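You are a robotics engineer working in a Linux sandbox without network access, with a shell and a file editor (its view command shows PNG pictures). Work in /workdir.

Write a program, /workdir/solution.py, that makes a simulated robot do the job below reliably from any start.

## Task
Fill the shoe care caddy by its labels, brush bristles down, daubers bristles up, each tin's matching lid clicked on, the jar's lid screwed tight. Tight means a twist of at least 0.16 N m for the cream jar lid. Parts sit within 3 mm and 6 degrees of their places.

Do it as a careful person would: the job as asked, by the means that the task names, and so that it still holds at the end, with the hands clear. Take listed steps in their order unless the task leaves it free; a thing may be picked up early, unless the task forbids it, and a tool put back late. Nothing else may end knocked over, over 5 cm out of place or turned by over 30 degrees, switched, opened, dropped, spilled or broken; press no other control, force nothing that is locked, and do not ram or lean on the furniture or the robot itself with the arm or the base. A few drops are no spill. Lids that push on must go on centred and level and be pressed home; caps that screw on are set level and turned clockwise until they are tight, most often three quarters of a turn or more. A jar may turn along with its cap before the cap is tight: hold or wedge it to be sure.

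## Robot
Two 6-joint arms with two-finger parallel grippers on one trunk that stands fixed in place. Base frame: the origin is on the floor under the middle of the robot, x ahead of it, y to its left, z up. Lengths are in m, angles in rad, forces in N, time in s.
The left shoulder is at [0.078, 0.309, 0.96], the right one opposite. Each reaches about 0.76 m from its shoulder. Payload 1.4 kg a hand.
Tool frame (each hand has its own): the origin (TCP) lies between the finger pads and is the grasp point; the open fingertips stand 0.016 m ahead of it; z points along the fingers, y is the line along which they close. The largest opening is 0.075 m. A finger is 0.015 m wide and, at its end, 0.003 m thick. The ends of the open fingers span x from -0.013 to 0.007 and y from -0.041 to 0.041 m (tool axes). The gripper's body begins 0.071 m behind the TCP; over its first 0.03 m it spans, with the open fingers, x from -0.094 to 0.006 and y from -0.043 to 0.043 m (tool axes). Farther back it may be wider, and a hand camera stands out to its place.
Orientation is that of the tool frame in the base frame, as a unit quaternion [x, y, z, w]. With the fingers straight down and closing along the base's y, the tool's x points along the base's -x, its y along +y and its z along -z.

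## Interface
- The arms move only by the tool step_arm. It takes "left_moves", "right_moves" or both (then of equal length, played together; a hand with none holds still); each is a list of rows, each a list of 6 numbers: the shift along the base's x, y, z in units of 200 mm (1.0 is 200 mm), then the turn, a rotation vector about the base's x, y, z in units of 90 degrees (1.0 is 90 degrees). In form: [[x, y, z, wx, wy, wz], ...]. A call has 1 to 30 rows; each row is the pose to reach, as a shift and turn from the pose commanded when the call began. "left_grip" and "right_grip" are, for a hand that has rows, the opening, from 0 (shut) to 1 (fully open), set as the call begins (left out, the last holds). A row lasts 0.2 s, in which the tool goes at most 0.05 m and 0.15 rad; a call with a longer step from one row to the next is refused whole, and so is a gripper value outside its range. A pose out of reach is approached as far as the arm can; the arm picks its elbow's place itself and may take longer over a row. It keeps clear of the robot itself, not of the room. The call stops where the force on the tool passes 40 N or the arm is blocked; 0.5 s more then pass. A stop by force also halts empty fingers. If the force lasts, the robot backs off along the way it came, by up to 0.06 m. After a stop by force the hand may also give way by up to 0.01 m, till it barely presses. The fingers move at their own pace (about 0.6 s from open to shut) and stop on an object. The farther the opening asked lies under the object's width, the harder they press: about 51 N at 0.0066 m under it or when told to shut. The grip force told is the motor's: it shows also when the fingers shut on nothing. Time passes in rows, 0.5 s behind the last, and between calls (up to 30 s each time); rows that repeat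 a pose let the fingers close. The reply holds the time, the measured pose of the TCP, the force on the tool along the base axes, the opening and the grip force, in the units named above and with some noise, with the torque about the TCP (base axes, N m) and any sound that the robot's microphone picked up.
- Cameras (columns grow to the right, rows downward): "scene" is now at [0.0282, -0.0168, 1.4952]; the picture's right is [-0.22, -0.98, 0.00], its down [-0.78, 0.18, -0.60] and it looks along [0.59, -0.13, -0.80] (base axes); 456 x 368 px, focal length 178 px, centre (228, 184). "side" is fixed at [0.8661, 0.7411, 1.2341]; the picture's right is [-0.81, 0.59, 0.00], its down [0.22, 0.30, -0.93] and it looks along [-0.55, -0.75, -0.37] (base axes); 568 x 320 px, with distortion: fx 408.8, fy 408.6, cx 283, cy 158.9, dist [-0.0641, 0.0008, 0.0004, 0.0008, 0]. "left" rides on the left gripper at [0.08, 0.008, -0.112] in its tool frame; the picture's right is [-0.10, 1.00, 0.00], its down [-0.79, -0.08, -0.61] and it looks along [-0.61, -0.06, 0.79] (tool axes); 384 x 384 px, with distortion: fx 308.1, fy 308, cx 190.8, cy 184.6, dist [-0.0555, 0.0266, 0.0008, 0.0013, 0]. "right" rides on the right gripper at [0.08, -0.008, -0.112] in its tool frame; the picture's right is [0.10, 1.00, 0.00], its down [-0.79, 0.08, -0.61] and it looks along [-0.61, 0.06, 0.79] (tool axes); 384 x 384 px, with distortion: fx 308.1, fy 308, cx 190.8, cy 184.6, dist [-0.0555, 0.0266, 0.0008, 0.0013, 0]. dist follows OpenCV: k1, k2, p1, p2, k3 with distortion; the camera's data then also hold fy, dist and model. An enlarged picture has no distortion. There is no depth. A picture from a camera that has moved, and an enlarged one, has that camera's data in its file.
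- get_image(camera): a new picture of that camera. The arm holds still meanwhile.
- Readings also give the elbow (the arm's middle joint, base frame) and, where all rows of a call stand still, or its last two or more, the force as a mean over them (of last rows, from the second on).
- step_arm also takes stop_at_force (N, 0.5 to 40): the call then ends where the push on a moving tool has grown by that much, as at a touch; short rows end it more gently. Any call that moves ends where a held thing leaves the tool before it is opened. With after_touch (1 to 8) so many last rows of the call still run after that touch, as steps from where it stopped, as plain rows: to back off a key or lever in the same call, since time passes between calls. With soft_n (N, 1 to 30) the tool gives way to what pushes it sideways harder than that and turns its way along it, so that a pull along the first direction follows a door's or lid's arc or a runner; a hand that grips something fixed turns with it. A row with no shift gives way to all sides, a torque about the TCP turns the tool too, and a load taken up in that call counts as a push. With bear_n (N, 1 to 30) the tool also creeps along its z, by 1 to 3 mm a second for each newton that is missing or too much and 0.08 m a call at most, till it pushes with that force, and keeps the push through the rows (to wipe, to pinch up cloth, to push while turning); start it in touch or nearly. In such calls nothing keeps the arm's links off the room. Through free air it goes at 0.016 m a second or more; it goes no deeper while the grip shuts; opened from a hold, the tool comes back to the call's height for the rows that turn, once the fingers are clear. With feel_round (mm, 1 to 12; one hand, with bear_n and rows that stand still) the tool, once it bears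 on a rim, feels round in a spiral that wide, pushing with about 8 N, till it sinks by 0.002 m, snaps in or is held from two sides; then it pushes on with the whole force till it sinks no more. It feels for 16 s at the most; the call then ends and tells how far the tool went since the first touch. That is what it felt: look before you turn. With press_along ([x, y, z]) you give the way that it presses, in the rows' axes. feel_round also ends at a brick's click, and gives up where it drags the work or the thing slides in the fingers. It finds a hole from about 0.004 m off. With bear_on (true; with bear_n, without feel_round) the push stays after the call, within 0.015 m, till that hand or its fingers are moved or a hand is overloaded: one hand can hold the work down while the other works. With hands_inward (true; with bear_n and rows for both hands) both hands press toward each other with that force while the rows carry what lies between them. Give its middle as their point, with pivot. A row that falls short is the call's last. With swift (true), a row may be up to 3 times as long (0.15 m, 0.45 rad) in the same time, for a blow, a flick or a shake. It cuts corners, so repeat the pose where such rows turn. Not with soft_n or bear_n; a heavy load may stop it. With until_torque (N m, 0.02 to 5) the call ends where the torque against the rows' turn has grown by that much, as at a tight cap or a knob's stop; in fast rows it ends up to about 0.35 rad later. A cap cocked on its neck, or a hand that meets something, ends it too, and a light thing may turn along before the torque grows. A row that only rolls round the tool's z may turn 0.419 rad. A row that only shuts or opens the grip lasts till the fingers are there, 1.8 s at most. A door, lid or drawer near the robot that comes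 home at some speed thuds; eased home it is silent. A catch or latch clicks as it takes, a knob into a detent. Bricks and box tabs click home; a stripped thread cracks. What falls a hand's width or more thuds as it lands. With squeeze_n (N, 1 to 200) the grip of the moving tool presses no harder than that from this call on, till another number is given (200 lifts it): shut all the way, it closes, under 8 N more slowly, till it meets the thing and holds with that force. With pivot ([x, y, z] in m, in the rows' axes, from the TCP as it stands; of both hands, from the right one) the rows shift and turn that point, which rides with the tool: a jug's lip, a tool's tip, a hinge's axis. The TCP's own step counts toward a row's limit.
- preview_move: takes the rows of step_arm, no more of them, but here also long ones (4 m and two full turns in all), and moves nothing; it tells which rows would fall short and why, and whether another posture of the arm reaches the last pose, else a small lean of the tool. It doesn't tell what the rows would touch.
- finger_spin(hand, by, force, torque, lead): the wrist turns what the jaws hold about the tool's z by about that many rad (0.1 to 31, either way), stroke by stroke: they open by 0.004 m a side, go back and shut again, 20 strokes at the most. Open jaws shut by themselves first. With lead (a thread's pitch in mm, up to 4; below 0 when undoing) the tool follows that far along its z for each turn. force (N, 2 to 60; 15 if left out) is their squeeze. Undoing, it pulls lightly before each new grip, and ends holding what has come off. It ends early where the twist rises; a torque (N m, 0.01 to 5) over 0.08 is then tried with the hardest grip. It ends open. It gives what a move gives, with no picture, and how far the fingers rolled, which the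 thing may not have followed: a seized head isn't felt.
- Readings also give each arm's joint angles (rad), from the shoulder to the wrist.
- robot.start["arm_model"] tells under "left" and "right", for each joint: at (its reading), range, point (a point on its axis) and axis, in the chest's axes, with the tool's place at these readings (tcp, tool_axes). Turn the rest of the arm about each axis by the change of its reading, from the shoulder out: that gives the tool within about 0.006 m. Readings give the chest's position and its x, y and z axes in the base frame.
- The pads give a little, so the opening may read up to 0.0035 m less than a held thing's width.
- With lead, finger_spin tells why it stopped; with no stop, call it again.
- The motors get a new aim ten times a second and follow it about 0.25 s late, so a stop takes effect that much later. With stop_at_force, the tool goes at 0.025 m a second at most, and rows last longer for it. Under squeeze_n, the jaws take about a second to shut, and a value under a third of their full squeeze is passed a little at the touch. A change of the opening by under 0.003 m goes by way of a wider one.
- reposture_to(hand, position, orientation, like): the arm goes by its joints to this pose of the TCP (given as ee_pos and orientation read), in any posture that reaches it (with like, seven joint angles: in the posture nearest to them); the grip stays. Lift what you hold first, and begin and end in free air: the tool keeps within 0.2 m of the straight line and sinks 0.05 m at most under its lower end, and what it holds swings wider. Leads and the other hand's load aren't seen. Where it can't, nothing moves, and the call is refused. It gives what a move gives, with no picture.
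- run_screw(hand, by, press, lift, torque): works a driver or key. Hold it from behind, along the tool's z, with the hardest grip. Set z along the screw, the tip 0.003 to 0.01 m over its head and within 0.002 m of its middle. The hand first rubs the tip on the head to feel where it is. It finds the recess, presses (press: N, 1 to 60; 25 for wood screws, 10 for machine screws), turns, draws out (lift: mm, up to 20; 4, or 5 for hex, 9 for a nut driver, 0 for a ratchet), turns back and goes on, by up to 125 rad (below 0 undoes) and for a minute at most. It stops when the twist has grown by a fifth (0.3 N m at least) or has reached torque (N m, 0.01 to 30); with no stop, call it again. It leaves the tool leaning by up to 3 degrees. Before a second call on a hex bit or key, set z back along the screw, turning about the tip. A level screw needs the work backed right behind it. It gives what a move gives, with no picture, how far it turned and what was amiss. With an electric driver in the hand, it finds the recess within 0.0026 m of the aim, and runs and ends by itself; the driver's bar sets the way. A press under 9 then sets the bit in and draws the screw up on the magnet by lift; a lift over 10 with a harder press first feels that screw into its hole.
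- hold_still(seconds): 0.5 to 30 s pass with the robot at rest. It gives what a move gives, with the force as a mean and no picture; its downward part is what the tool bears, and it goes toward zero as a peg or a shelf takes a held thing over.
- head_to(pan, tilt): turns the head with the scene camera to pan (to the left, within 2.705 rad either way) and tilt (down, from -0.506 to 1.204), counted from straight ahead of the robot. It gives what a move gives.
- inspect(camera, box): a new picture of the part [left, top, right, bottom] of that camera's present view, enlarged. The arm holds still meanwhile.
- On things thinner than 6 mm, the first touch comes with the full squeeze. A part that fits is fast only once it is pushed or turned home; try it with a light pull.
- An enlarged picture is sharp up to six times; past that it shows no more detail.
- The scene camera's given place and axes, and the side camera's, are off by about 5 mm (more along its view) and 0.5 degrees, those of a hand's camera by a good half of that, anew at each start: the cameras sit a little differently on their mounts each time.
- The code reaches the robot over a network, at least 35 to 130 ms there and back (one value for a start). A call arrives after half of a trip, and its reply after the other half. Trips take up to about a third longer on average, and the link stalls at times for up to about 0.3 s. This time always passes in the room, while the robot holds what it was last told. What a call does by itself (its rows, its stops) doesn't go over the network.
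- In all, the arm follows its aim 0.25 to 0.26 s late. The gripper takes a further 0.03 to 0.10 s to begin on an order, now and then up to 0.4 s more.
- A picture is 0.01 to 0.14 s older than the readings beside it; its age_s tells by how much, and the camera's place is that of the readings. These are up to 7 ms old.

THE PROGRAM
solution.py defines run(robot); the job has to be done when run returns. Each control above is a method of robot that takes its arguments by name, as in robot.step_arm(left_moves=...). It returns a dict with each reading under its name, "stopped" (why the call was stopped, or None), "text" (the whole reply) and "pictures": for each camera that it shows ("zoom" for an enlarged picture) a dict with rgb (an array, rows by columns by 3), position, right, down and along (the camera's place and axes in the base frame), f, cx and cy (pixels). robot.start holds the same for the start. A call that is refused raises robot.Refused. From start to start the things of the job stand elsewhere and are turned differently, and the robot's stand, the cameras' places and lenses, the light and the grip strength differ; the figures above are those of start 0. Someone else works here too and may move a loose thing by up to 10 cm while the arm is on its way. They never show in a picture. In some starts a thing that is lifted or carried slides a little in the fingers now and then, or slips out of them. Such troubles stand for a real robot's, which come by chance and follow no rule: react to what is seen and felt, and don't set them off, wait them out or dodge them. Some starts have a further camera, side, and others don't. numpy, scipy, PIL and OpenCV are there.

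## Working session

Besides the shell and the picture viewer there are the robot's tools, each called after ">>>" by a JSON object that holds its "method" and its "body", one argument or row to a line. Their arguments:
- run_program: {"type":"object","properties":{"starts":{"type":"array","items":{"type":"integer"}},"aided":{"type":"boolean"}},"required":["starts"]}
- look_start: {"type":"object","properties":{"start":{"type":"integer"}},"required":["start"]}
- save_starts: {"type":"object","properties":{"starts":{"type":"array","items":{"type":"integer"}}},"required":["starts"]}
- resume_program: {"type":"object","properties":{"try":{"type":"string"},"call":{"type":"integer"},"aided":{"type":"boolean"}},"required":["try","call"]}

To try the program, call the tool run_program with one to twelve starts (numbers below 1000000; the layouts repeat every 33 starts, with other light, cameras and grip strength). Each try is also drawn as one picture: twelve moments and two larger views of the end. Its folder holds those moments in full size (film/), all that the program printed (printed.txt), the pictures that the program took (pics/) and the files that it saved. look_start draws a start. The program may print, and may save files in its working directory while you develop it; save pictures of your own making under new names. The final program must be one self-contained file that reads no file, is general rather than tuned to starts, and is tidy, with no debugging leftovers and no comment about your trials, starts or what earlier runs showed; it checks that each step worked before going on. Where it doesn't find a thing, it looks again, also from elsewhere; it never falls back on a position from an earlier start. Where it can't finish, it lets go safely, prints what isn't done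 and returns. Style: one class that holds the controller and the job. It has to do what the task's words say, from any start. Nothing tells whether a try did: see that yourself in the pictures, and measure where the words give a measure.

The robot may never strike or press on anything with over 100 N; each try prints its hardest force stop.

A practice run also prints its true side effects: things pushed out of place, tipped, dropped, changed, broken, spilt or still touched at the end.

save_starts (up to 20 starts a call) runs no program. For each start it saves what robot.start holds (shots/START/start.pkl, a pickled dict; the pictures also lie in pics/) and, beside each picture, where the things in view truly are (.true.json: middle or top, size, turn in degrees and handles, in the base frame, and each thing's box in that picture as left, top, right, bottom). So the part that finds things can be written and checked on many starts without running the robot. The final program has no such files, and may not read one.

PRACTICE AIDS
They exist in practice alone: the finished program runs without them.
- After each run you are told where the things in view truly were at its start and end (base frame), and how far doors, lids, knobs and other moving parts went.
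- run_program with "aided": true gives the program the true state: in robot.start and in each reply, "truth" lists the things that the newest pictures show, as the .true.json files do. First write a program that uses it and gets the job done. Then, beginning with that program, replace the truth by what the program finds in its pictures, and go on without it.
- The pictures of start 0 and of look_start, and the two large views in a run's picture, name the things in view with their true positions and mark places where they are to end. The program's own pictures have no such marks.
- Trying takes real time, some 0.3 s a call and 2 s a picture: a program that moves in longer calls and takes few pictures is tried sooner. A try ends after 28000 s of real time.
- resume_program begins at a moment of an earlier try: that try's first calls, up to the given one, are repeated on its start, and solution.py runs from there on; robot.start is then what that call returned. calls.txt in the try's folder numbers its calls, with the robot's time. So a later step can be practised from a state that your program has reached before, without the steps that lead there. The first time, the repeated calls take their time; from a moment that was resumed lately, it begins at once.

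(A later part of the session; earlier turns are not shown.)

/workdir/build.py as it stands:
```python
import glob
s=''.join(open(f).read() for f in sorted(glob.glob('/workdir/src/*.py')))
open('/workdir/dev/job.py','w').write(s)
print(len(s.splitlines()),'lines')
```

```bash
cd /workdir; cat dev/debug.py solution.py dev/t5.py dev/t7.py dev/dbg.py dev/show.py lg.sh; cat dev/s_cap.py
```

```text
"""Development wrapper: logs to files, keeps pictures with overlays, checkpoints for resume_program."""
from dbg import *
import os, traceback
def f6(g): return '[%s | %s]'%(' '.join('%.1f'%(v/MM) for v in g[:3]),' '.join('%.1f'%(v/DEG) for v in g[3:]))
def where(T): return '(%s t%.1f)'%(' '.join('%.1f'%(v/MM) for v in T[:3,3]),slope(T)/DEG)
class Debug(CaddyJob):
    def __init__(self,robot):
        super().__init__(robot); self.n=0; self.nv=0; self.fresh(robot)
    def fresh(self,robot):
        self.robot=robot; self.t0=time.time(); self.start_no=int(os.getcwd().split('start')[-1].split('_')[0]) if 'start' in os.getcwd() else getattr(self,'start_no',0)
        os.makedirs('views',exist_ok=True)
    def log(self,*a):
        with open('log.txt','a') as f: print('%4d %6.1f'%(self.n,self.reply.get('clock',0) or 0),*a,file=f)
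    def save(self,name=None):
        d={k:v for k,v in vars(self).items() if k!='robot'}; d['reply']={k:v for k,v in self.reply.items() if k!='pictures'}
        pickle.dump(d,open('state%d.pkl'%self.n,'wb')); self.log('CHECKPOINT',self.n,name or '')
    @classmethod
    def load(cls,robot,run,n):
        J=cls.__new__(cls); vars(J).update(pickle.load(open(glob.glob(f'/workdir/runs/{run}/state{n}.pkl')[0],'rb'))); J.fresh(robot)
        new=all_parts()
        for a in J.arms:
            if not hasattr(a,'sag'): a.sag=SAG.copy()
            if not hasattr(a,'kick'): a.kick=np.tile(KICK_THRESHOLD,(2,1)); a.lead=np.tile(FRICTION_LEAD,(2,1))
        for p,q in zip(J.parts,new):
            for k,v in vars(q).items():
                if k in ('shape','grasps','seat','depth') or not hasattr(p,k): setattr(p,k,v)
        return J
    def call(self,control,**kw):
        last=self.reply
        r=super().call(control,**kw); self.n+=1
        if 'clock' not in r: r['clock']=last.get('clock')
        odd=[k for k in r if not k.startswith(('left_','right_','chest','head')) and k not in ('clock','stopped','text','pictures','truth','taken') and 'joints allow' not in k and 'of its own' not in k]
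        if r.get('stopped') or odd: self.log('  CALL',control,{k:v for k,v in kw.items() if 'moves' not in k},'STOP',r.get('stopped'),{k:r[k] for k in odd})
        if r.get('truth'): self.truth={**getattr(self,'truth',{}),**{t['name']:t for t in (r['truth']['things'] if isinstance(r['truth'],dict) else r['truth'])}}
        return r
    def true_middle(self,p):
        t=getattr(self,'truth',{}).get(NAMES[p.name])
        return None if t is None else (np.array(t['centre'])-caddy_xy(self.start_no),t['tilt'],t['yaw'])
    def truth_gap(self,p):
        t=self.true_middle(p)
        return '' if t is None or p.pose is None else 'true %s t%s y%s est-true %s'%((t[0]/MM).round(),t[1],t[2],((middle(p.shape,p.pose)-t[0])/MM).round(1))
    def keep(self,view,tag=''):
        self.nv+=1; v=Record(**{**vars(view),'image':view.image.round().astype(np.uint8)})
        pickle.dump(dict(view=v,tag=tag,n=self.n,poses={p.name:p.pose for p in self.parts},truth=getattr(self,'truth',None),held=[a.held and a.held.name for a in self.arms]),open('views/%03d.pkl'%self.nv,'wb'))
        return self.nv
    def calibrate(self,arm,view):
        before=self.tool_at(arm); fit=super().calibrate(arm,view)
        self.log(' cal',arm.name,'v%d'%self.keep(view),'sup %.2f n %d'%(fit.support,fit.count),'jump',f6(gap(before,self.tool_at(arm))),'sd',f6(np.sqrt(np.diag(fit.covariance))))
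        return fit
    def settle(self,arm,goal,*a,**k):
        n=self.n; ok=super().settle(arm,goal,*a,**k)
        hold=a[1] if len(a)>1 else pose(NIP)
        if self.n>n or k.get('tries')==0: self.log(' settle %.1f'%ok,'in',self.n-n,'miss',f6(gap(goal,self.tool_at(arm)@hold)))
        return ok
    def follow(self,arm,goal,*a,**k):
        ok=super().follow(arm,goal,*a,**k)
        self.log(' follow',arm.name,ok,'dq',((arm.q-goal)/DEG).round(1)); return ok
    def located(self,view,part,T,sigma,others=()):
        fit=super().located(view,part,T,sigma,others)
        if view.hand: self.log(' located',part.name,'merit %.2f sup %.2f n %d'%(fit.merit,fit.support,fit.count),f6(gap(T,fit.pose)),where(fit.pose))
        return fit
    def look_at_hold(self,arm,*a,**k):
        h=arm.hold; fit=super().look_at_hold(arm,*a,**k)
        self.log(' hold',arm.held.name,'sup %.2f n %d'%(fit.support,fit.count),'change',f6(gap(h,arm.hold)),where(arm.held.pose),self.truth_gap(arm.held)); return fit
    def grip(self,arm,opening,*a,**k):
        super().grip(arm,opening,*a,**k); self.log(' grip %.1f -> %.1f'%(opening/MM,arm.opening/MM),self.reply[arm.name+'_grip_force'])
    def plan(self,part):
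        t=time.time(); m=super().plan(part); self.log('PLAN',part.name,descr(self,part,m),'%.1fs'%(time.time()-t)); return m
    def lower(self,arm,goal,*a,**k):
        h=super().lower(arm,goal,*a,**k); self.log(' lower stopped %.1f above'%(h/MM),where(self.tool_at(arm)@arm.hold),'F',arm.force,arm.moment); return h
    def photos(self,arm,p,tag):
        c=middle(p.shape,p.pose); stand=(self.base@arm.stand)[:3,3]; head=np.arctan2(c[1]-stand[1],c[0]-stand[0])
        for roll,pitch,d in ((0,-37,.14),(0,0,.12),(80,10,.12),(-80,10,.12),(0,25,.12),(-70,-15,.13)):
            R=spin(Z,head+roll*DEG)@spin(Y,pitch*DEG)@FINGERS_DOWN
            cam=R@arm.mount; sight=unit(cam[:3,2]-.22*cam[:3,1])
            for dd in (d+.06,d+.09,d+.12):
                tool=pose(c-sight*dd-cam[:3,3])@R; q=self.motors_for(arm,tool)
                if joint_room(q)>.03 and self.clearance(arm,q[None],FULL_OPENING)[0]>.012: break
            else: continue
            if not self.travel(arm,q,FULL_OPENING): continue
            self.call('hold_still',seconds=1.0)
            v=self.look(arm); z=self.hand_view(arm,apply(pose(c),np.array([[a,b,e] for a in(-1,1) for b in(-1,1) for e in(-1,1)])*max(p.shape.half.max(),p.shape.height/2)*.9))
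            z.camera=v.camera; self.log('photo',tag,self.keep(z,'photo '+tag))
    def kick(self,arm,step):
        q=arm.q; ok=super().kick(arm,step)
        with open('kicks.txt','a') as f: print(self.n,arm.name[0],' '.join('J%d %.2f/%.2f'%(j+1,step[j]/DEG,(arm.q-q)[j]/DEG) for j in range(6) if step[j] or abs(arm.q-q)[j]>.08*DEG),'sag',arm.sag[1:4]/DEG,file=f)
        return ok
    def enter(self,arm,mouth):
        ok=super().enter(arm,mouth); self.log(' enter',ok,f6(gap(mouth,self.tool_at(arm)@arm.hold)),'F',arm.force); return ok
    def reseed(self,p):
        self.call('inspect',camera='scene',box=[0,0,456,368]); seed_truth(self,self.start_no,self.truth,[p]); self.log('reseed',p.name,where(p.pose))
    def stow_aided(self,p):
        for k in range(4):
            m=self.plan(p); ok=self.pick(m,p); self.log('pick',ok)
            if not ok: self.reseed(p); continue
            ok=self.put(m,p); self.log('put',ok); self.release(m.arm)
            v=self.look(m.arm); f=self.judged(v,p,p.pose,(2,2,4,2,2,2)); p.pose=f.pose; self.log(self.truth_gap(p))
            if m.home: p.done=True; p.pose=m.goal; break
        self.save(p.name); return m.arm
import sys; sys.path.insert(0,'/workdir/dev')
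from debug import *
def run(robot):
    J=Debug.load(robot,'031_start3',399)
    P={p.name:p for p in J.parts}; p=P['jar lid']; arm=J.arms[1]
    goal=J.turned_as_held(arm,J.seat_of(p)); goal=raised(goal,J.height_over(arm,goal))
    def report(tag,pic=False):
        aim=joints(arm.side,inv(arm.stand)@arm.aim); F,M=arm.force,arm.moment; h=J.reply.get('heard'); t=''
        if pic:
            J.call('inspect',camera='scene',box=[0,0,456,368]); a,b=[J.truth[n] for n in ('shoe cream jar','cream jar lid')]; t=(a['tilt'],a['yaw'],b['centre'][2],'rel',(a['yaw']-b['yaw']+284-180)%360+180)
        J.log(tag,'lag',((aim-arm.q)/DEG).round(1),'F',F,'Mz',M[2],f6(gap(goal,J.tool_at(arm)@arm.hold)),h or '',t)
    a0=0
    for a,F in ((60,8),(80,20),(90,32),(100,32),(115,32),(130,32),(145,32),(160,32),(180,32),(200,32),(197,32),(194,32),(190,32),(185,32),(175,32),(165,32),(150,32),(130,32),(110,32)):
        n=max(2,abs(a-a0)//5)
        J.bear(arm,raised(goal,J.height_over(arm,goal))@spin(Z,-np.linspace(a0,a,n+1)[1:]*DEG),F); report('a%d'%a,1); a0=a
from dbg import *
import os
os.chdir('/workdir/dev')
S=[int(a) for a in sys.argv[1:]] or sorted(int(f.split('/')[-1][:-4]) for f in glob.glob('over/*.pkl'))
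def one(s):
    v=pickle.load(open(f'over/{s}.pkl','rb')); v.image=v.image.astype(np.float32); J=job(s); T=things(s); t0=time.time(); found=[]; sg=J.sightings
    def rec(*a): r=sg(*a); found.extend(r); return r
    J.sightings=rec; J.find_parts(v,J.parts); line=''; errs=[]; low=[]; false=[]
    for p in J.parts:
        t=T[NAMES[p.name]]; c=np.array(t['centre'])-caddy_xy(s)
        F=[f for f in found if f.part is p]
        bad=[f.merit for f in F if norm(middle(p.shape,f.pose)-c)>.02]
        if p.pose is None: line+=f' MISSING {p.name}({max([f.merit for f in F]+[0]):.2f})'; continue
        m=[f.merit for f in F if f.pose is p.pose]; m=m[0] if m else -1
        e=(middle(p.shape,p.pose)-c)*1000; dt=slope(p.pose)/DEG-t['tilt']; errs.append([*e,dt])
        low.append((round(m,2),s,p.name)); false.append((round(max(bad+[0]),2),round(m,2),s,p.name))
        if norm(e)>4 or abs(dt)>7: line+=f' {p.name} e={e.round()} dt={dt:.0f} m={m:.2f};'
    if line or len(S)<5: print(s,'%.1fs'%(time.time()-t0),np.median(np.abs(errs),0),line,flush=True)
    return low,false,overlay(J,v,1.3) if len(S)<5 else None
import multiprocessing as mp
with mp.Pool(2) as P: R=P.map(one,S)
f=lambda L:[' '.join(map(str,x)) for x in L]
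print('lowest',f(sorted(sum([r[0] for r in R],[]))[:10])); print('false',f(sorted(sum([r[1] for r in R],[]))[::-1][:10]))
if len(S)<5: sheet([r[2] for r in R],1)
from dbg import *
S=[int(a) for a in sys.argv[1:]] or range(33)
for s in S:
    J=job(s); J.base=pose(-caddy_xy(s)); seed_truth(J,s); t0=time.time(); line=''
    for a in J.arms: a.q=J.parked(a)
    todo=list(J.parts)
    for rnd in range(2):
      for p in list(todo):
        if p.on is not None and not p.on.done: continue
        L=[]
        for k in range(4):
            m=J.plan(p); L.append(descr(J,p,m))
            if m is None: break
            p.pose=m.goal
            if not m.home and 5*DEG<slope(p.pose)<20*DEG: p.pose=pose(p.pose[:3,3]*[1,1,0],np.arctan2(p.pose[1,1],p.pose[0,1])*Z-np.pi/2*Z)
            if m.home: p.done=True; todo.remove(p); break
        if len(L)>1 or m is None or m.cost>2: line+=f" {p.name}:"+'>'.join(L)+';'
    print(s,'%.0fs'%(time.time()-t0),line,'LEFT' if todo else '',[p.name for p in todo] or '',flush=True)
import sys; sys.path.insert(0,'/workdir/dev')
from job import *
import pickle, glob, json, time
from PIL import Image
np.set_printoptions(precision=2,suppress=True,linewidth=170)
def blank():
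    J=CaddyJob.__new__(CaddyJob); J.random=np.random.default_rng(0); return J
def campose(p): return frame(p['position'],p['right'],p['down'],p['along'])
def dots(im,uv,sc,col=(0,255,255),r=1.0):
    for u in (uv+.5)*sc-.5:
        if abs(u).max()<5000: cv2.circle(im,(int(u[0]*16),int(u[1]*16)),int(16*r),col,-1,cv2.LINE_AA,4)
def draw(v,P,sc=2,col=(0,255,255)):
    im=cv2.resize(np.clip(v.image,0,255).astype(np.uint8),None,fx=sc,fy=sc,interpolation=cv2.INTER_CUBIC)
    if len(P): dots(im,CaddyJob.project(v,P),sc,col)
    return im
def sheet(ims,cols,out='/workdir/v.png',sc=1):
    h=max(i.shape[0] for i in ims); w=max(i.shape[1] for i in ims); M=np.zeros((h*((len(ims)+cols-1)//cols),w*min(cols,len(ims)),3),np.uint8)
    for k,i in enumerate(ims): M[k//cols*h:k//cols*h+i.shape[0],k%cols*w:k%cols*w+i.shape[1]]=i
    if sc!=1: M=cv2.resize(M,None,fx=sc,fy=sc,interpolation=cv2.INTER_AREA)
    Image.fromarray(M).save(out)
def mount0(g):
    al=np.array([-.609,-.0597*g,.791]); ri=np.array([-.0975*g,.9952,0]); return frame([.0802,.008*g,-.1116],ri,np.cross(al,ri),al)
def things(s):
    T={}
    for f in glob.glob(f'/workdir/shots/{s%33}/pics/*.true.json'):
        for t in json.load(open(f))['things']: T[t['name']]=t
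    return T
NAMES={'black tin':'black wax tin','brown tin':'brown wax tin','red tin':'red wax tin','black lid':'black wax lid','brown lid':'brown wax lid','red lid':'red wax lid','cream jar':'shoe cream jar','jar lid':'cream jar lid','brush':'horsehair brush','suede block':'suede block','black dauber':'black dauber','white dauber':'white dauber'}
CAD={0:(535,-200),10:(385,-50),16:(485,-100),19:(385,-50),28:(385,-50)}
def caddy_xy(s):
    s%=33
    return np.array([*CAD[s],761])/1000 if s in CAD else np.array([*things(s)['shoe care caddy']['centre'][:2],.761])
def job(s=0):
    return CaddyJob(Record(start=pickle.load(open(f'/workdir/shots/{s%33}/start.pkl','rb'))))
def overlay(J,v,sc=1.5,parts=None):
    P=[np.zeros((0,3))]
    for p in parts or J.parts:
        if p.pose is not None:
            E=outline(p.shape,p.pose,v.camera[:3,3]); P.append(E.points[J.visible(v,E.points,[(p.shape,p.pose)])])
    return draw(v,np.vstack(P),sc)
def seed_truth(J,s,T=None,parts=None):
    T=T or things(s)
    for p in parts or J.parts:
        t=T[NAMES[p.name]]; c=np.array(t['centre'])-caddy_xy(s); sh=p.shape
        if t['tilt']>60:
            R=spin(X,-np.pi/2) if p.kind=='jar' else spin(Z,(t['yaw']+90)*DEG)@spin(Y,np.pi/2)@spin(Z,np.pi/2)
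            p.pose=pose(c)@R@pose(-sh.height/2*Z); continue
        P=pose(c,t['yaw']*DEG*Z)@pose(-sh.height/2*Z)
        if t['tilt']>3:
            over=np.maximum(BOARD[0:4:2]-c[:2],c[:2]-BOARD[1:4:2]); k=over.argmax(); way=np.sign(c[k])*(X,Y)[k]
            if over.min()>-.008: way=unit(np.sign(c)*[1,1,0])
            P=pose(c,np.cross(Z,way)*t['tilt']*DEG)@pose(-c)@P
        p.pose=P
def descr(J,p,m):
    if m is None: return 'NONE'
    g=p.grasps.tools[m.grasp]; pitch=np.degrees(np.arctan2(-g[2,0],-g[2,2]))
    return f"{m.arm.name[0]}{'H' if m.home else 'r'}{m.cost:.1f}@{pitch:.0f}"+('' if m.home else f"({m.goal[0,3]*1000:.0f},{m.goal[1,3]*1000:.0f},t{slope(m.goal)/DEG:.0f})")
"""show.py run v1 v2 ... : hand/scene views with the model drawn as it was known at the NEXT saved view (or same with -s)"""
from dbg import *
a=sys.argv[1:]; run=glob.glob('/workdir/runs/'+a[0]+'*')[0]; raw='-r' in a; same='-s' in a
sc=float(([x[2:] for x in a if x.startswith('-x')]+['1.3'])[0]); J=job(0); ims=[]
for k in [int(x) for x in a[1:] if x[0]!='-']:
    d=pickle.load(open(f'{run}/views/{k:03d}.pkl','rb')); v=d['view']; v.image=v.image.astype(np.float32)
    for p in J.parts: p.pose=d['poses'][p.name]
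    if raw: im=draw(v,[],sc)
    else:
        im=overlay(J,v,sc); P=LANDMARKS.points[J.visible(v,LANDMARKS.points,J.solids())]; dots(im,J.project(v,P),sc,(255,0,255),.8)
    cv2.putText(im,f"{k} {d['tag']}",(3,14),0,.5,(255,255,0),1); ims.append(im)
sheet(ims,3 if ims[0].shape[1]<700 else 1)
#!/bin/bash
grep -v -e follow -e ' cal ' runs/$1*/log.txt | sed 's/ sd \[.*//' | cut -c1-175
import sys; sys.path.insert(0,'/workdir/dev')
from debug import *
K=np.array([80,80,80,40,40,40.])
def run(robot):
    J=Debug.load(robot,'024_start3',355)
    P={p.name:p for p in J.parts}; p=P['jar lid']; arm=J.arms[1]
    p.grasps=picked(p.grasps,abs(np.degrees(np.arctan2(-p.grasps.tools[:,2,0],-p.grasps.tools[:,2,2]))+10)<1)
    m=J.plan(p); J.log(J.pick(m,p))
    seat=J.seat_of(p)
    opts=raised(seat@symmetries(p.shape),.03)@inv(arm.hold); Q=J.motors_for(arm,opts); J.log((Q/DEG).round())
    k=np.argmin(np.where(joint_room(Q)>.1,Q[:,5],9)); goal=seat@symmetries(p.shape)[k]
    J.travel(arm,J.motors_for(arm,raised(goal,.06)@inv(arm.hold)))
    J.look_at_hold(arm)
    v=J.look(arm); f=J.judged(v,p.on,p.on.pose,(1,1,.3,.3,.3,1),J.solids(p.on)); J.log(J.truth_gap(p.on))
    J.enter(arm,raised(goal,p.depth)); J.save()
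    def report(tag):
        aim=joints(arm.side,inv(arm.stand)@arm.aim); Jc=jacobian(arm.side,arm.q,np.eye(4))
        J.log(tag,'lag',(aim-arm.q)/DEG,'tau',Jc.T@np.r_[arm.force,arm.moment],'F',arm.force,arm.moment,f6(gap(goal,J.tool_at(arm)@arm.hold)),J.reply.get('heard'))
    report('entered')
    J.lower(arm,goal,0); report('lowered')
    for F in (5,10,20,5):
        Jc=jacobian(arm.side,arm.q,arm.hold)
        J.run_rows([(arm,[arm.q+Jc.T@[0,0,-F,0,0,0]/K]*4)]); report('F%d'%F)
    J.look_at_hold(arm)
    J.save()
```

```bash
cd /workdir; python build.py; (OMP_NUM_THREADS=1 timeout 550 python dev/t7.py $(seq 0 2 32) > /tmp/t7a.txt 2>&1 &); OMP_NUM_THREADS=1 timeout 550 python dev/t7.py $(seq 1 2 32) > /tmp/t7b.txt 2>&1; sleep 15; cat /tmp/t7a.txt /tmp/t7b.txt | sort -n | cut -c1-330; cat dev/t8.py
```

```text
1440 lines
0 29s  brush:NONE; suede block:NONE; brush:NONE; suede block:NONE; LEFT ['brush', 'suede block']
1 29s  jar lid:lr1.4@0(-127,60,t0)>rH0.1@10; brush:rr3.2@20(-127,-180,t0)>lH2.1@60; suede block:NONE; suede block:NONE; LEFT ['suede block']
2 1s  brush:NONE; brush:NONE; LEFT ['brush']
3 8s  brown lid:rr3.1@-50(-100,-318,t90)>rH0.6@50; jar lid:lr2.0@-10(-60,270,t0)>rH0.6@0;  
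4 1s   
5 4s  suede block:rr2.6@30(-100,-310,t0)>rH0.4@0;  
6 1s   
7 1s   
8 4s  suede block:rr2.1@-40(-127,-240,t0)>rH0.5@0;  
9 1s   
10 6s  brown lid:rr2.8@-50(-127,-172,t90)>rH0.5@50; suede block:NONE; suede block:NONE; LEFT ['suede block']
11 3s  jar lid:lr2.3@-30(-60,270,t0)>rH0.6@30;  
12 1s   
13 2s  brush:rr1.4@10(-127,60,t0)>lH0.4@-10; suede block:NONE; suede block:NONE; LEFT ['suede block']
14 28s  cream jar:lr3.1@80(-127,-60,t12)>rH0.1@10; brush:NONE; suede block:NONE; brush:NONE; suede block:NONE; LEFT ['brush', 'suede block']
15 2s  brown lid:rr2.9@-40(-127,-240,t0)>rH0.1@0;  
16 1s   
17 1s   
18 1s  suede block:NONE; suede block:NONE; LEFT ['suede block']
19 16s  suede block:rr5.7@60(-144,-240,t90)>rr2.4@50(-60,-230,t0)>rH0.4@0;  
20 2s  brush:rr1.6@30(-127,120,t0)>lH0.4@-10;  
21 7s  brown lid:rr2.8@-50(-127,-248,t90)>rH0.5@50; suede block:NONE; suede block:NONE; LEFT ['suede block']
22 5s  suede block:rr2.2@-20(-127,-180,t0)>rH0.5@0;  
23 1s  jar lid:lH2.0@40;  
24 9s  brown lid:rr2.3@-50(-127,-172,t90)>rH0.5@50; suede block:rr1.6@-20(-60,-230,t0)>rH0.4@0;  
25 3s  jar lid:lr2.2@-30(-60,270,t0)>rH0.6@30;  
26 1s   
27 7s  brown lid:rr2.3@-50(-127,-172,t90)>rH0.6@50; suede block:NONE; suede block:NONE; LEFT ['suede block']
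28 6s  black tin:lr3.1@-50(-127,227,t90)>lH1.0@40; brown lid:NONE; jar lid:rH3.8@70; suede block:rr1.5@-20(-60,-230,t0)>rH0.4@0; brown lid:NONE; LEFT ['brown lid']
29 1s  cream jar:lH2.1@60;  
31 1s   
from dbg import *
s=int(sys.argv[1]); J=job(s); J.base=pose(-caddy_xy(s)); seed_truth(J,s)
for a in J.arms: a.q=J.parked(a)
for p in J.parts:
    if p.name not in sys.argv[2:]: continue
    same=symmetries(p.shape)
    for lab,poses,gape,lift in (('take',(p.pose@same)[None],.018,.015),('home',(J.seat_of(p)@same)[None],.01,p.depth+.016)):
      for arm in J.arms:
        c,k=J.grasp_costs(arm,p,poses,gape,lift)
        tools=poses[0][:,None]@p.grasps.tools
        ok=(tools[...,2,2]<.1)&(abs(tools[...,2,1])<.45)
        q=J.motors_for(arm,tools); reach=(joint_room(q)>0)&ok
        pit=np.degrees(np.arctan2(-p.grasps.tools[:,2,0],-p.grasps.tools[:,2,2])).round()
        print(p.name,lab,arm.name,'reach',sorted(set(pit[reach.any(0)])),'feasible',sorted(set(pit[np.isfinite(c[0])])))
        if reach.any() and not np.isfinite(c).any():
            i=np.nonzero(reach); op=np.minimum(p.grasps.widths[i[1]]+gape,FULL_OPENING)
            print('  room',(J.clearance(arm,q[i],op,(p,p.on))*1000).round())
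```

```bash
cd /workdir; ./lg.sh 031 | tail -32; ./lg.sh 032 | tail -20; ./lg.sh 020 | tail -22
```

```text
 394  626.5  grip 70.0 -> 70.0 0.1
 397  635.0  settle 0.2 in 1 miss [0.2 -0.1 0.1 | 0.2 0.2 -0.2]
 398  637.2  grip 0.0 -> 44.9 49.7
 399  637.2 regripped lag [ 0.  -0.2 -0.2 -0.2 -0.  -0. ] F [-0.6 -0.6  0.2] [-0.01 -0.01 -0.02] [0.0 -0.2 0.1 | 0.2 0.2 -0.2] J6 -99  [(0.797, 0, -115.0), (0.821, 0, -21.0)]
 399  637.2 CHECKPOINT 399 
 401  639.1 a20 lag [-0.2  2.   0.3  0.1 -2.   0.8] F [-3.5 -0.8  7.6] [ 0.13 -0.09  0.08] [-0.3 1.0 -1.0 | 0.1 0.4 -19.9] J6 -79  [(0.797, 0, -117.0), (0.821, 0, -41.0)]
 403  640.9 a40 lag [-0.6  2.3  0.2 -0.3 -2.4  0.8] F [-2.   0.5  8.3] [ 0.06 -0.09  0.08] [0.1 1.8 -1.4 | 0.2 0.4 -39.8] J6 -61  [(0.797, 0, -118.0), (0.821, 0, -61.0)]
 405  642.8 a60 lag [-0.6  2.2  0.5 -0.9 -2.   0.7] F [-3.6  0.   7.9] [ 0.05 -0.14  0.1 ] [0.6 1.6 -1.6 | -0.1 0.4 -59.8] J6 -44  [(0.797, 0, -119.0), (0.82, 0, -81.0)]
 407  644.7 a80 lag [-0.6  2.2  0.5 -1.2 -1.5  0.8] F [-4.2 -0.6  6.9] [ 0.03 -0.21  0.08] [0.7 1.4 -1.6 | -0.2 0.4 -79.7] J6 -27  [(0.797, 0, -120.0), (0.82, 0, -101.0)]
 409  646.6 a100 lag [-0.5  2.3  0.3 -1.1 -0.8  1.1] F [-3.8  0.6  7.7] [-0.05 -0.18  0.09] [1.0 0.7 -1.7 | -0.0 0.4 -99.5] J6 -12  [(0.797, 0, -120.0), (0.82, 0, -121.0)]
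 411  648.4 a120 lag [-0.4 -0.2  1.4 -1.5 -0.2  1.2] F [5.8 1.1 3.9] [-0.07  0.05  0.09] [1.5 -0.3 -1.5 | 0.3 0.1 -119.6] J6 4  [(0.797, 0, -121.0), (0.82, 0, -141.0)]
 413  650.3 a140 lag [-0.2 -0.2  1.3 -1.8  0.2  1.3] F [5.2 0.7 4.1] [-0.04  0.08  0.11] [1.7 -2.1 -1.9 | 0.4 -0.2 -139.5] J6 20  [(0.797, 0, -125.0), (0.82, 0, -161.0)]
 415  652.1 a160 lag [-0.3  1.3  2.  -2.5  2.   1.4] F [5.6 0.4 9.8] [0.01 0.16 0.13] [1.4 -3.2 -3.1 | 0.5 -0.9 -159.2] J6 36  [(0.797, 0, -125.0), (0.819, 0, 179.0)]
 417  654.0 a180 lag [-0.3  1.4  2.2 -2.1  2.9  1.5] F [ 4.9 -1.4 10.7] [-0.01  0.19  0.23] [0.7 -3.9 -3.4 | 0.5 -1.1 -179.2] J6 53  [(0.797, 0, -136.0), (0.819, 0, 159.0)]
 419  655.9 a200 lag [-0.3  3.4  3.6 -1.8  7.   1.9] F [ 2.5 -1.4 21.8] [0.02 0.17 0.32] [-2.5 -5.1 -5.8 | -0.0 1.7 161.4] J6 70  [(0.797, 0, -147.0), (0.819, 0, 140.0)]
 419  655.9 CHECKPOINT 419 
 401  640.7 a60 lag [-0.7  1.9  0.4 -0.7 -2.1  0.9] F [-4.4  0.2  6.8] Mz 0.07 [0.5 1.8 -1.4 | -0.2 0.5 -59.6]  (1, -118.0, 0.82, 'rel', 247.0)
 403  642.6 a80 lag [-0.6  4.   1.6 -2.8 -2.9  1.3] F [-1.2  2.5 16.9] Mz 0.13 [1.5 1.1 -3.3 | -0.2 0.5 -79.2]  (0, -118.0, 0.82, 'rel', 267.0)
 405  644.1 a90 lag [-0.7  5.9  3.1 -5.7 -3.1  1.2] F [ 1.7  2.7 24.4] Mz 0.13 [0.9 0.8 -4.8 | -0.8 0.7 -89.2]  (0, -119.0, 0.82, 'rel', 276.0)
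 407  645.6 a100 lag [-0.5  5.7  3.4 -6.4 -1.7  1.1] F [ 1.5  1.1 26.1] Mz 0.13 [1.2 0.2 -5.1 | -1.0 0.8 -99.4]  (0, -119.0, 0.82, 'rel', 286.0)
 409  647.2 a115 lag [-0.3  3.9  3.6 -7.1  0.2  1.1] F [ 5.9  0.7 21.4] Mz 0.15 [-1.0 -1.5 -4.7 | -0.6 0.3 -114.4]  (1, -119.0, 0.82, 'rel', 301.0)
 411  648.9 a130 lag [-0.3  3.9  3.5 -6.7  2.1  0.9] F [ 6.2  1.2 22.1] Mz 0.14 [-1.1 -2.0 -5.0 | -0.7 0.1 -129.6]  (1, -119.0, 0.82, 'rel', 317.0)
 413  650.5 a145 lag [-0.1  4.   3.5 -6.1  4.1  0.9] F [ 6.9  0.1 21.9] Mz 0.11 [-1.0 -2.9 -5.3 | -0.5 -0.1 -144.8]  (0, -120.0, 0.819, 'rel', 331.0)
 415  652.2 a160 lag [-0.2  3.9  3.7 -5.6  5.6  1.6] F [ 4.5  0.8 21.5] Mz 0.23 [-1.8 -3.6 -5.9 | -0.7 -0.4 -158.8]  (0, -121.0, 0.819, 'rel', 344.0)
 417  654.1 a180 lag [-0.3  4.1  4.  -4.2  7.2  2.3] F [ 3.8  0.1 23.1] Mz 0.36 [-2.7 -4.6 -6.5 | -0.5 -1.2 -178.1]  (0, -125.0, 0.819, 'rel', 359.0)
 419  655.9 a200 lag [-0.2  4.2  4.4 -2.7  8.4  2. ] F [ 2.6 -0.6 24.7] Mz 0.3 [-3.5 -4.9 -7.0 | 0.5 1.6 161.5]  (0, -144.0, 0.819, 'rel', 360.0)
 421  657.4 a197 lag [ 0.7  5.6  3.5 -3.2  9.8 -1.2] F [-2.4 -0.6 28.1] Mz -0.2 [-3.4 -4.4 -9.7 | 2.4 1.8 162.8]  (0, -143.0, 0.819, 'rel', 361.0)
 423  658.9 a194 lag [ 0.9  5.7  3.3 -2.6  9.8 -2.2] F [ 0.2 -0.8 26.9] Mz -0.28 [-4.3 -4.2 -8.9 | 1.8 1.5 164.6]  (0, -141.0, 0.819, 'rel', 361.0)
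 425  660.5 a190 lag [ 0.9  5.7  3.5 -3.6  9.9 -1.6] F [-1.4 -2.8 28.3] Mz -0.31 [-3.5 -3.9 -9.7 | 3.0 1.0 169.0]  (0, -139.0, 0.819, 'rel', 359.0)
 427  662.0 a185 lag [ 1.1  5.4  3.3 -3.8  9.8 -2. ] F [-0.7 -2.7 26. ] Mz -0.33 [-0.3 -3.7 -6.4 | 1.6 0.6 173.6]  (0, -135.0, 0.819, 'rel', 358.0)
 429  663.5 a175 lag [ 1.1  5.5  3.7 -4.5  9.  -1.5] F [-0.1 -2.8 26.3] Mz -0.29 [-0.5 -3.6 -6.8 | -2.6 -0.1 -176.0]  (0, -125.0, 0.819, 'rel', 358.0)
 431  664.9 a165 lag [ 1.1  5.8  3.3 -5.6  8.3 -2. ] F [ 0.6 -2.1 25.8] Mz -0.27 [-0.2 -2.2 -6.9 | -2.2 0.3 -166.5]  (0, -115.0, 0.819, 'rel', 358.0)
 433  666.6 a150 lag [ 0.9  5.7  3.5 -6.   6.4 -2. ] F [ 0.2 -2.8 24.9] Mz -0.23 [-0.3 -1.8 -6.7 | -2.2 0.3 -151.3]  (0, -100.0, 0.819, 'rel', 358.0)
 435  668.4 a130 lag [ 0.9  5.9  3.3 -6.5  3.9 -2.4] F [ 1.4 -0.4 26.2] Mz -0.3 [-0.2 -1.0 -6.6 | -1.8 0.5 -131.8]  (0, -83.0, 0.819, 'rel', 356.0)
 437  670.3 a110 lag [ 0.4  5.5  3.8 -7.1  0.9 -1.8] F [ 1.6  0.8 25.5] Mz -0.24 [0.5 0.2 -5.9 | -1.8 0.5 -110.7]  (0, -77.0, 0.819, 'rel', 341.0)
 301  470.9  hold red lid sup 0.67 n 51 change [0.3 0.0 -0.3 | -0.5 0.5 0.0] (-34.7 -36.5 42.3 t0.6) true [-35. -37.  50.] t1 y89.0 est-true [ 0.3  0.5 -0.2]
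 301  470.9  settle 0.4 in 0 miss [0.3 0.2 0.5 | 0.5 0.4 -0.8]
 302  473.0  enter True [-0.7 -0.3 -5.1 | -1.1 1.4 -75.8] F [-1.2 -0.2 -0.6]
 302  473.0 CHECKPOINT 302 
 303  474.6  lower stopped 1.1 above (-36.0 -37.2 26.4 t0.2) F [0.9 0.2 1. ] [0.02 0.06 0.04]
 303  474.6 96] / right joints allow a turn about the tool's z of: [2.094, -2.269] / chest position: [-0.0, 0.0001, 0.9599] / chest axes: [[1.0, 0.0, 0.0], [0.0, 1.0, 0.0], [0
 304  476.2   CALL step_arm {} STOP None {'heard': 'snap'}
 304  476.2  lower stopped -1.2 above (-35.8 -37.4 24.1 t0.3) F [-1.1 -0.8  3.1] [-0.08 -0.07  0.  ]
 304  476.2 
 305  478.0  lower stopped -1.7 above (-35.7 -37.5 23.6 t0.5) F [-3.5 -0.4  7.4] [-0.09 -0.14 -0.01]
 305  478.0 
 306  480.2  lower stopped -2.7 above (-35.3 -37.7 22.6 t0.4) F [-1.5  1.4 13.5] [-0.19 -0.06 -0.02]
 306  480.2 
 307  482.8  lower stopped -3.5 above (-35.6 -37.3 21.9 t0.4) F [-2.2 -1.4 20.4] [-0.23 -0.03  0.04]
 307  482.8 
 308  486.1  lower stopped -4.7 above (-35.1 -37.2 20.6 t0.3) F [-3.9 -1.3 29. ] [-0.2  -0.09  0.02]
 308  486.1  allow a turn about the tool's z of: [1.92, -2.269] / chest position: [-0.0003, 0.0002, 0.9599] / chest axes: [[1.0, 0.0, 0.0004], [0.0, 1.0, -0.0002], [-0.0004, 0
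 309  486.1  hold red lid sup 0.68 n 53 change [-0.2 0.0 0.1 | -0.6 -3.1 -0.0] (-35.4 -37.0 23.9 t3.5) true [-36. -37.  33.] t0 y89.0 est-true [ 0.2 -0.2 -1.6]
 311  488.6  grip 63.8 -> 63.9 0.0
 313  490.8  judged red lid merit 1.47 sup 0.64 n 66 [-1.0 -0.3 -2.1 | -0.7 -0.0 -0.0] (-35.6 -37.2 24.9 t3.5)
 313  490.8 true [-36. -37.  33.] t0 y89.0 est-true [-0.1 -0.2 -0.6]
 313  490.8 CHECKPOINT 313 
```

```bash
cd /workdir; cat /tmp/t7a.txt | tail -2 | cut -c1-300; for a in "0 brush" "2 brush" "14 brush" "1 brush"; do set -- $a; echo == $a; python dev/t8.py $1 $2 | cut -c1-220; done; for s in 0 1 14 10 27 13 18 21; do echo == $s; python dev/t8.py $s 'suede block' | cut -c1-260; done; python dev/t8.py 28 'brown lid' | cut -c1-250
```

```text
30 7s  brown lid:rr2.4@-50(-100,-318,t90)>rH0.6@50; suede block:NONE; suede block:NONE; LEFT ['suede block']
32 1s   
== 0 brush
brush take left reach [] feasible []
brush take right reach [np.float64(20.0), np.float64(30.0), np.float64(40.0), np.float64(50.0), np.float64(60.0), np.float64(70.0), np.float64(80.0)] feasible [np.float64(20.0), np.float64(30.0), np.float64(40.0), np.flo
brush home left reach [np.float64(80.0), np.float64(90.0)] feasible []
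  room [-31. -34. -34. -31. -32. -33.]
brush home right reach [np.float64(60.0), np.float64(70.0), np.float64(80.0)] feasible []
  room [-34.  -9. -22. -31.  -6. -19.  -8. -21.]
== 2 brush
brush take left reach [] feasible []
brush take right reach [] feasible []
brush home left reach [np.float64(50.0), np.float64(60.0), np.float64(70.0), np.float64(80.0), np.float64(90.0)] feasible [np.float64(50.0)]
brush home right reach [np.float64(-80.0), np.float64(-70.0), np.float64(-60.0), np.float64(-50.0), np.float64(-40.0), np.float64(-30.0), np.float64(-20.0), np.float64(-10.0), np.float64(0.0), np.float64(20.0), np.float6
== 14 brush
brush take left reach [] feasible []
brush take right reach [] feasible []
brush home left reach [np.float64(-80.0), np.float64(-70.0), np.float64(-60.0), np.float64(-50.0), np.float64(60.0), np.float64(70.0), np.float64(80.0)] feasible []
  room [ -8.  -5. -15. -35.  -5. -11. -12. -32. -34.  -9. -21. -31.  -6. -18.  -8.  -2. -33.  -8. -21.]
brush home right reach [np.float64(70.0), np.float64(80.0), np.float64(90.0)] feasible []
  room [-31. -34.  -9. -34. -31.  -6. -32. -33.  -8.]
== 1 brush
brush take left reach [] feasible []
brush take right reach [np.float64(10.0), np.float64(20.0), np.float64(30.0), np.float64(40.0), np.float64(50.0), np.float64(60.0), np.float64(70.0), np.float64(80.0)] feasible [np.float64(10.0), np.float64(20.0), np.flo
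brush home left reach [np.float64(-70.0), np.float64(-60.0), np.float64(-50.0), np.float64(60.0), np.float64(70.0), np.float64(80.0), np.float64(90.0)] feasible []
  room [ -8.  -5. -15.  -5. -11. -12.  -4.  -4. -14. -31. -34.  -9.  -6. -34. -31.  -6.  -5.  -8.   2. -32. -33.  -8. -18.]
brush home right reach [np.float64(70.0), np.float64(80.0), np.float64(90.0)] feasible []
  room [-31. -34.  -9. -34. -31.  -6.  -8. -32. -33.  -8.]
== 0
suede block take left reach [np.float64(70.0), np.float64(80.0), np.float64(90.0)] feasible []
  room [-22. -34. -29. -27. -38. -25. -30. -42. -21.]
suede block take right reach [np.float64(-80.0), np.float64(-70.0), np.float64(-60.0), np.float64(-50.0), np.float64(-40.0), np.float64(-30.0), np.float64(-20.0), np.float64(-10.0), np.float64(0.0), np.float64(10.0), np.float64(20.0), np.float64(30.0), np.floa
suede block home left reach [] feasible []
suede block home right reach [np.float64(20.0), np.float64(30.0), np.float64(40.0), np.float64(50.0), np.float64(60.0), np.float64(70.0), np.float64(80.0)] feasible []
  room [-43. -19.  -5.  -9.  -9.  -9.  -8. -39. -14.  -8.  -5.  -4.  -3.  -3. -35. -10.  -4.  -4.  -3.  -3.  -2.]
== 1
suede block take left reach [] feasible []
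suede block take right reach [np.float64(-70.0), np.float64(-60.0), np.float64(-50.0), np.float64(-40.0), np.float64(-30.0), np.float64(-20.0), np.float64(-10.0), np.float64(0.0), np.float64(10.0), np.float64(20.0), np.float64(30.0), np.float64(40.0), np.float
suede block home left reach [np.float64(50.0), np.float64(60.0), np.float64(70.0), np.float64(80.0), np.float64(90.0)] feasible []
  room [-28. -43. -19. -28. -43. -19.  -5.  -9. -26. -39. -14. -26. -39. -14.  -8.  -5. -30. -35. -10. -30. -35. -10.  -4.  -3.]
suede block home right reach [np.float64(-70.0), np.float64(-60.0), np.float64(-50.0), np.float64(30.0), np.float64(40.0), np.float64(50.0), np.float64(60.0), np.float64(70.0), np.float64(80.0), np.float64(90.0)] feasible []
  room [-28. -43. -19.  -5. -26. -39. -14.  -6. -30. -35. -10.  -6. -21.  -4. -25. -28. -43. -19.  -5.  -9.  -9.  -9. -16. -10. -20. -26. -39. -14.  -8.  -5.  -4.  -3. -12.
  -6. -16. -30. -35. -10.  -4.  -3.  -3.  -2.]
== 14
suede block take left reach [np.float64(-40.0), np.float64(-30.0), np.float64(-20.0), np.float64(-10.0), np.float64(20.0), np.float64(30.0), np.float64(40.0), np.float64(50.0), np.float64(60.0), np.float64(70.0)] feasible [np.float64(-40.0), np.float64(-30.0),
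suede block take right reach [np.float64(-70.0), np.float64(-60.0), np.float64(-50.0), np.float64(-40.0), np.float64(-30.0), np.float64(-20.0), np.float64(-10.0), np.float64(0.0), np.float64(10.0), np.float64(20.0), np.float64(30.0), np.float64(40.0), np.float
suede block home left reach [np.float64(40.0), np.float64(50.0), np.float64(60.0), np.float64(70.0), np.float64(80.0), np.float64(90.0)] feasible []
  room [-28. -43. -19. -28. -43. -19.  -5.  -9.  -9. -26. -39. -14. -26. -39. -14.  -8.  -5.  -4. -30. -35. -10. -30. -35. -10.  -4.  -4.  -3.]
suede block home right reach [np.float64(-60.0), np.float64(40.0), np.float64(50.0), np.float64(60.0), np.float64(70.0), np.float64(80.0), np.float64(90.0)] feasible []
  room [-28. -43. -19.  -5. -26. -39. -14.  -6. -30. -35. -10.  -6.  -4. -28. -43. -19.  -5.  -9.  -9. -10. -26. -39. -14.  -8.  -5.  -4.  -6. -30. -35. -10.  -4.  -3.  -3.]
== 10
suede block take left reach [np.float64(-70.0), np.float64(-60.0), np.float64(-50.0), np.float64(-40.0), np.float64(-30.0), np.float64(-20.0), np.float64(30.0), np.float64(40.0), np.float64(50.0), np.float64(60.0), np.float64(70.0), np.float64(80.0), np.float6
suede block take right reach [np.float64(10.0), np.float64(20.0), np.float64(30.0), np.float64(40.0), np.float64(50.0), np.float64(60.0), np.float64(70.0), np.float64(80.0), np.float64(90.0)] feasible [np.float64(40.0)]
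suede block home left reach [np.float64(20.0), np.float64(30.0), np.float64(40.0), np.float64(50.0), np.float64(60.0), np.float64(70.0), np.float64(80.0), np.float64(90.0)] feasible [np.float64(20.0), np.float64(30.0), np.float64(40.0), np.float64(50.0)]
suede block home right reach [np.float64(-70.0), np.float64(-60.0), np.float64(-50.0), np.float64(-40.0), np.float64(-30.0), np.float64(-20.0), np.float64(-10.0), np.float64(0.0), np.float64(10.0), np.float64(20.0), np.float64(30.0), np.float64(40.0), np.float
== 27
suede block take left reach [np.float64(-50.0), np.float64(-40.0), np.float64(-30.0), np.float64(-20.0), np.float64(10.0), np.float64(20.0), np.float64(30.0), np.float64(40.0), np.float64(50.0), np.float64(60.0), np.float64(70.0), np.float64(80.0), np.float64(
suede block take right reach [np.float64(-50.0), np.float64(-40.0), np.float64(-30.0), np.float64(-20.0), np.float64(30.0), np.float64(40.0), np.float64(50.0), np.float64(60.0), np.float64(70.0), np.float64(80.0), np.float64(90.0)] feasible [np.float64(40.0)]
suede block home left reach [np.float64(10.0), np.float64(20.0), np.float64(30.0), np.float64(40.0), np.float64(50.0), np.float64(60.0), np.float64(70.0), np.float64(80.0), np.float64(90.0)] feasible [np.float64(10.0), np.float64(20.0), np.float64(30.0), np.fl
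suede block home right reach [np.float64(-50.0), np.float64(-40.0), np.float64(-30.0), np.float64(0.0), np.float64(10.0), np.float64(20.0), np.float64(30.0), np.float64(40.0), np.float64(50.0), np.float64(60.0), np.float64(70.0), np.float64(80.0)] feasible [np
== 13
suede block take left reach [np.float64(-180.0), np.float64(120.0), np.float64(130.0), np.float64(140.0), np.float64(150.0), np.float64(160.0), np.float64(170.0)] feasible []
  room [-28. -29. -42. -20.  -6.  -8. -22. -28. -29. -42. -19.  -5.  -7. -28. -29. -42. -19.  -5.  -7.]
suede block take right reach [np.float64(-180.0), np.float64(160.0), np.float64(170.0)] feasible []
  room [-28. -29. -42. -28. -29. -42. -28. -29. -42.]
suede block home left reach [np.float64(-40.0), np.float64(-30.0), np.float64(30.0), np.float64(40.0), np.float64(50.0), np.float64(60.0), np.float64(70.0), np.float64(80.0), np.float64(90.0)] feasible [np.float64(-40.0), np.float64(-30.0), np.float64(40.0), n
suede block home right reach [np.float64(-60.0), np.float64(-50.0), np.float64(-40.0), np.float64(-30.0), np.float64(-20.0), np.float64(-10.0), np.float64(20.0), np.float64(30.0), np.float64(40.0), np.float64(50.0), np.float64(60.0), np.float64(70.0), np.float
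== 18
suede block take left reach [np.float64(-180.0), np.float64(140.0), np.float64(150.0), np.float64(160.0), np.float64(170.0)] feasible []
  room [-28. -29. -42. -20.  -6. -28. -29. -42. -19.  -5. -28. -29. -42. -19.]
suede block take right reach [np.float64(-180.0), np.float64(120.0), np.float64(130.0), np.float64(140.0), np.float64(150.0), np.float64(160.0), np.float64(170.0)] feasible []
  room [-29. -42. -20.  -6.  -8. -29. -29. -42. -19.  -5.  -7. -31. -28. -29. -42. -19.  -5.  -7. -35.]
suede block home left reach [np.float64(30.0), np.float64(40.0), np.float64(50.0), np.float64(60.0), np.float64(70.0), np.float64(80.0), np.float64(90.0)] feasible [np.float64(30.0), np.float64(40.0), np.float64(50.0)]
suede block home right reach [np.float64(-70.0), np.float64(-60.0), np.float64(-50.0), np.float64(-40.0), np.float64(-30.0), np.float64(-20.0), np.float64(-10.0), np.float64(0.0), np.float64(10.0), np.float64(20.0), np.float64(30.0), np.float64(40.0), np.float
== 21
suede block take left reach [np.float64(-180.0), np.float64(130.0), np.float64(140.0), np.float64(150.0), np.float64(160.0), np.float64(170.0)] feasible []
  room [-28. -29. -42. -20.  -6.  -8. -28. -29. -42. -19.  -5.  -7. -28. -29. -42. -19.  -5.  -7.]
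suede block take right reach [np.float64(-180.0), np.float64(-130.0), np.float64(-120.0), np.float64(100.0), np.float64(110.0), np.float64(120.0), np.float64(130.0), np.float64(140.0), np.float64(150.0), np.float64(160.0), np.float64(170.0)] feasible []
  room [-18. -10. -28. -29. -42. -20.  -6.  -8. -31. -49. -65. -29. -29. -42. -19.  -5.  -7. -34. -52. -63. -28. -29. -42. -19.  -5.  -7. -37. -55. -61.]
suede block home left reach [np.float64(30.0), np.float64(40.0), np.float64(50.0), np.float64(60.0), np.float64(70.0), np.float64(80.0), np.float64(90.0)] feasible [np.float64(30.0), np.float64(40.0), np.float64(50.0)]
suede block home right reach [np.float64(-80.0), np.float64(-70.0), np.float64(-60.0), np.float64(-50.0), np.float64(-40.0), np.float64(-30.0), np.float64(-20.0), np.float64(-10.0), np.float64(0.0), np.float64(10.0), np.float64(20.0), np.float64(30.0), np.floa
brown lid take left reach [np.float64(-80.0), np.float64(-70.0), np.float64(-60.0), np.float64(-50.0), np.float64(-40.0), np.float64(-30.0), np.float64(-20.0), np.float64(-10.0), np.float64(0.0), np.float64(10.0), np.float64(20.0), np.float64(30.0), 
  room [ -65.  -75.  -92.  -89. -100.  -89.  -67.  -75.  -93.  -88.  -98.  -88.  -58.  -65.  -76.  -94.  -90.  -94. -102.  -59.  -67.  -76.  -94.  -88.  -95. -103.   -8.  -28.
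  -47.  -65.  -66.  -74.   -8.  -29.  -48.  -65.  -67.  -75.  -33.  -29.  -15.  -11.  -17.  -36.  -52.  -67.  -63.  -35.  -28.  -13.   -9.  -18.  -36.  -53.  -68.  -64.
  -24.  -27.  -36.   -6.  -17.  -28.  -41.  -55.  -66.  -64.  -22.  -29.  -34.   -6.  -17.  -29.  -42.  -55.  -67.  -65.   -5.  -14.  -22.  -30.  -38.  -46.  -54.  -62.
  -67.   -6.  -14.  -23.  -31.  -39.  -46.  -55.  -62.  -68.  -31.  -37.  -42.  -46.  -50.  -52.  -54.  -55.  -32.  -37.  -42.  -47.  -51.  -54.  -54.  -55.  -60.  -65.
  -52.  -51.  -51.  -50.  -49.  -43.  -61.  -65.  -50.  -52.  -52.  -51.  -49.  -44.  -96.  -73.  -67.  -54.  -45.  -44.  -45.  -96.  -74.  -66.  -53.  -45.  -45.  -45.
 -101.  -99.  -78.  -59.  -49.  -57.  -68. -102.  -97.  -76.  -59.  -50.  -58.  -68.  -90.  -98.  -83.  -68.  -59.  -59.  -72.  -91.  -99.  -82.  -69.  -59.  -59.  -73.
  -87.  -92.  -90.  -76.  -65.  -64.  -68.  -86.  -93.  -91.  -76.  -66.  -65.  -70.  -93.  -88.  -93.  -80.  -63.  -62.  -66.  -91.  -90.  -94.  -80.  -64.  -63.  -67.
  -89.  -92.  -81.  -62.  -62.  -65.  -85.  -89.  -94.  -81.  -63.  -62.  -67.  -86.  -62.  -66.  -86.  -72.  -58.  -36.  -63.  -68.  -87.  -71.  -56.  -36.  -69.  -87.
  -70.  -55.  -35.  -14.  -10.  -11.  -21.  -34.  -70.  -86.  -69.  -55.  -36.  -15.   -9.   -9.  -20.  -35.  -49.  -34.  -17.   -4.   -7.  -29.  -35.  -50.  -34.  -17.
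   -9.   -6.  -27.  -34.]
brown lid take right reach [np.float64(-90.0), np.float64(-80.0), np.float64(-70.0), np.float64(-60.0), np.float64(-50.0), np.float64(-40.0), np.float64(-30.0), np.float64(-20.0), np.float64(-10.0), np.float64(0.0), np.float64(10.0), np.float64(20.0)
  room [ -75.  -95.  -86. -103. -100.  -94.  -75.  -96.  -87. -104. -101.  -96.  -96. -108.  -99.  -83.  -97. -109. -101.  -84.  -94.  -96.  -99.  -77. -101.  -78.  -81.  -60.
  -63.  -81.  -60.  -64.  -58.  -42.  -39.  -38.  -59.  -44.  -39.  -38.  -34.  -28.  -25.  -22.  -17.  -11.   -5.  -34.  -29.  -26.  -22.  -18.  -12.   -5.  -45.  -44.
  -41.  -37.  -31.  -23.  -15.   -5.  -35.  -53.  -49.  -45.  -44.  -42.  -37.  -31.  -24.  -15.   -6.  -33.  -52.  -47.  -57.  -68.  -62.  -54.  -44.  -33.  -19.   -5.
  -14.  -35.  -54.  -40.  -58.  -68.  -63.  -55.  -45.  -33.  -20.   -6.  -13.  -34.  -52.  -38.  -59.  -59.  -72.  -78.  -66.  -51.  -34.  -16.   -3.   -5.  -27.  -42.
  -50.  -59.  -59.  -73.  -78.  -66.  -51.  -35.  -17.   -2.  -15.  -25.  -41.  -51.  -76.  -65.  -64.  -68.  -88.  -71.  -56.  -35.  -14.   -5.   -9.  -19.  -35.  -76.
  -66.  -65.  -70.  -87.  -69.  -55.  -36.  -14.   -4.   -7.  -18.  -34.  -94.  -66.  -86.  -72.  -58.  -36.  -12.   -6.   -6.  -14.  -35.  -94.  -67.  -87.  -71.  -56.
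  -37.  -12.   -5.   -5.  -12.  -34.  -65.  -85.  -73.  -58.  -36.  -12.   -7.   -8.  -11.  -33.  -67.  -86.  -71.  -57.  -37.  -12.   -6.   -7.  -10.  -31.  -66.  -86.
  -72.  -58.  -36.  -12.   -8.   -4.  -15.  -68.  -87.  -71.  -56.  -36.  -13.   -7.  -11.  -14.  -69.  -87.  -70.  -55.  -35.  -14.  -10.  -11.  -21.  -70.  -86.  -69.
  -55.  -36.  -15.   -9.   -9.  -20.  -73.  -74.  -63.  -49.  -34.  -17.   -4.   -7.  -29.  -75.  -74.  -63.  -50.  -34.  -17.   -9.   -6.  -27.  -62.  -58.  -51.  -43.
  -32.  -20.   -8.  -17.  -34.  -63.  -58.  -52.  -43.  -33.  -21.   -8.  -15.  -35.  -40.  -39.  -38.  -35.  -30.  -25.  -18.  -10.  -40.  -41.  -39.  -38.  -35.  -31.
  -25.  -18.  -10.  -38.  -50.  -43.  -40.  -45.  -47.  -42.  -36.  -29.  -26.  -23.  -51.  -44.  -41.  -45.  -48.  -43.  -36.  -29.  -27.  -23.  -49.  -52.  -56.  -58.
  -55.  -53.  -65.  -73.  -72.  -68.  -49.  -45.  -50.  -54.  -56.  -59.  -57.  -52.  -66.  -74.  -73.  -69.  -49.  -45.  -55.  -63.  -66.  -56.  -65.  -77.  -93.  -91.
 -101.  -82.  -78.  -55.  -64.  -67.  -57.  -65.  -76.  -94.  -92. -101.  -80.  -80.  -67.  -63.  -65.  -77.  -85. -100.  -85. -107.  -94.  -82.  -67.  -65.  -65.  -78.
  -87.  -99.  -86. -108.  -92.  -82.  -65.  -71.  -87.  -86.  -98.  -83. -102. -103.  -98.  -66.  -71.  -87.  -85. -100.  -84. -104. -102.  -97.]
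brown lid home left reach [np.float64(-80.0), np.float64(-70.0), np.float64(-60.0), np.float64(-50.0), np.float64(-40.0), np.float64(-30.0), np.float64(-20.0), np.float64(-10.0), np.float64(0.0), np.float64(10.0), np.float64(20.0), np.float64(30.0), 
brown lid home right reach [np.float64(70.0), np.float64(80.0), np.float64(90.0)] feasible []
  room [-71. -53. -69. -53. -43. -27. -18. -43. -27. -17. -13. -30. -32. -13. -32. -31. -20. -30. -32. -20. -32. -31.]
```

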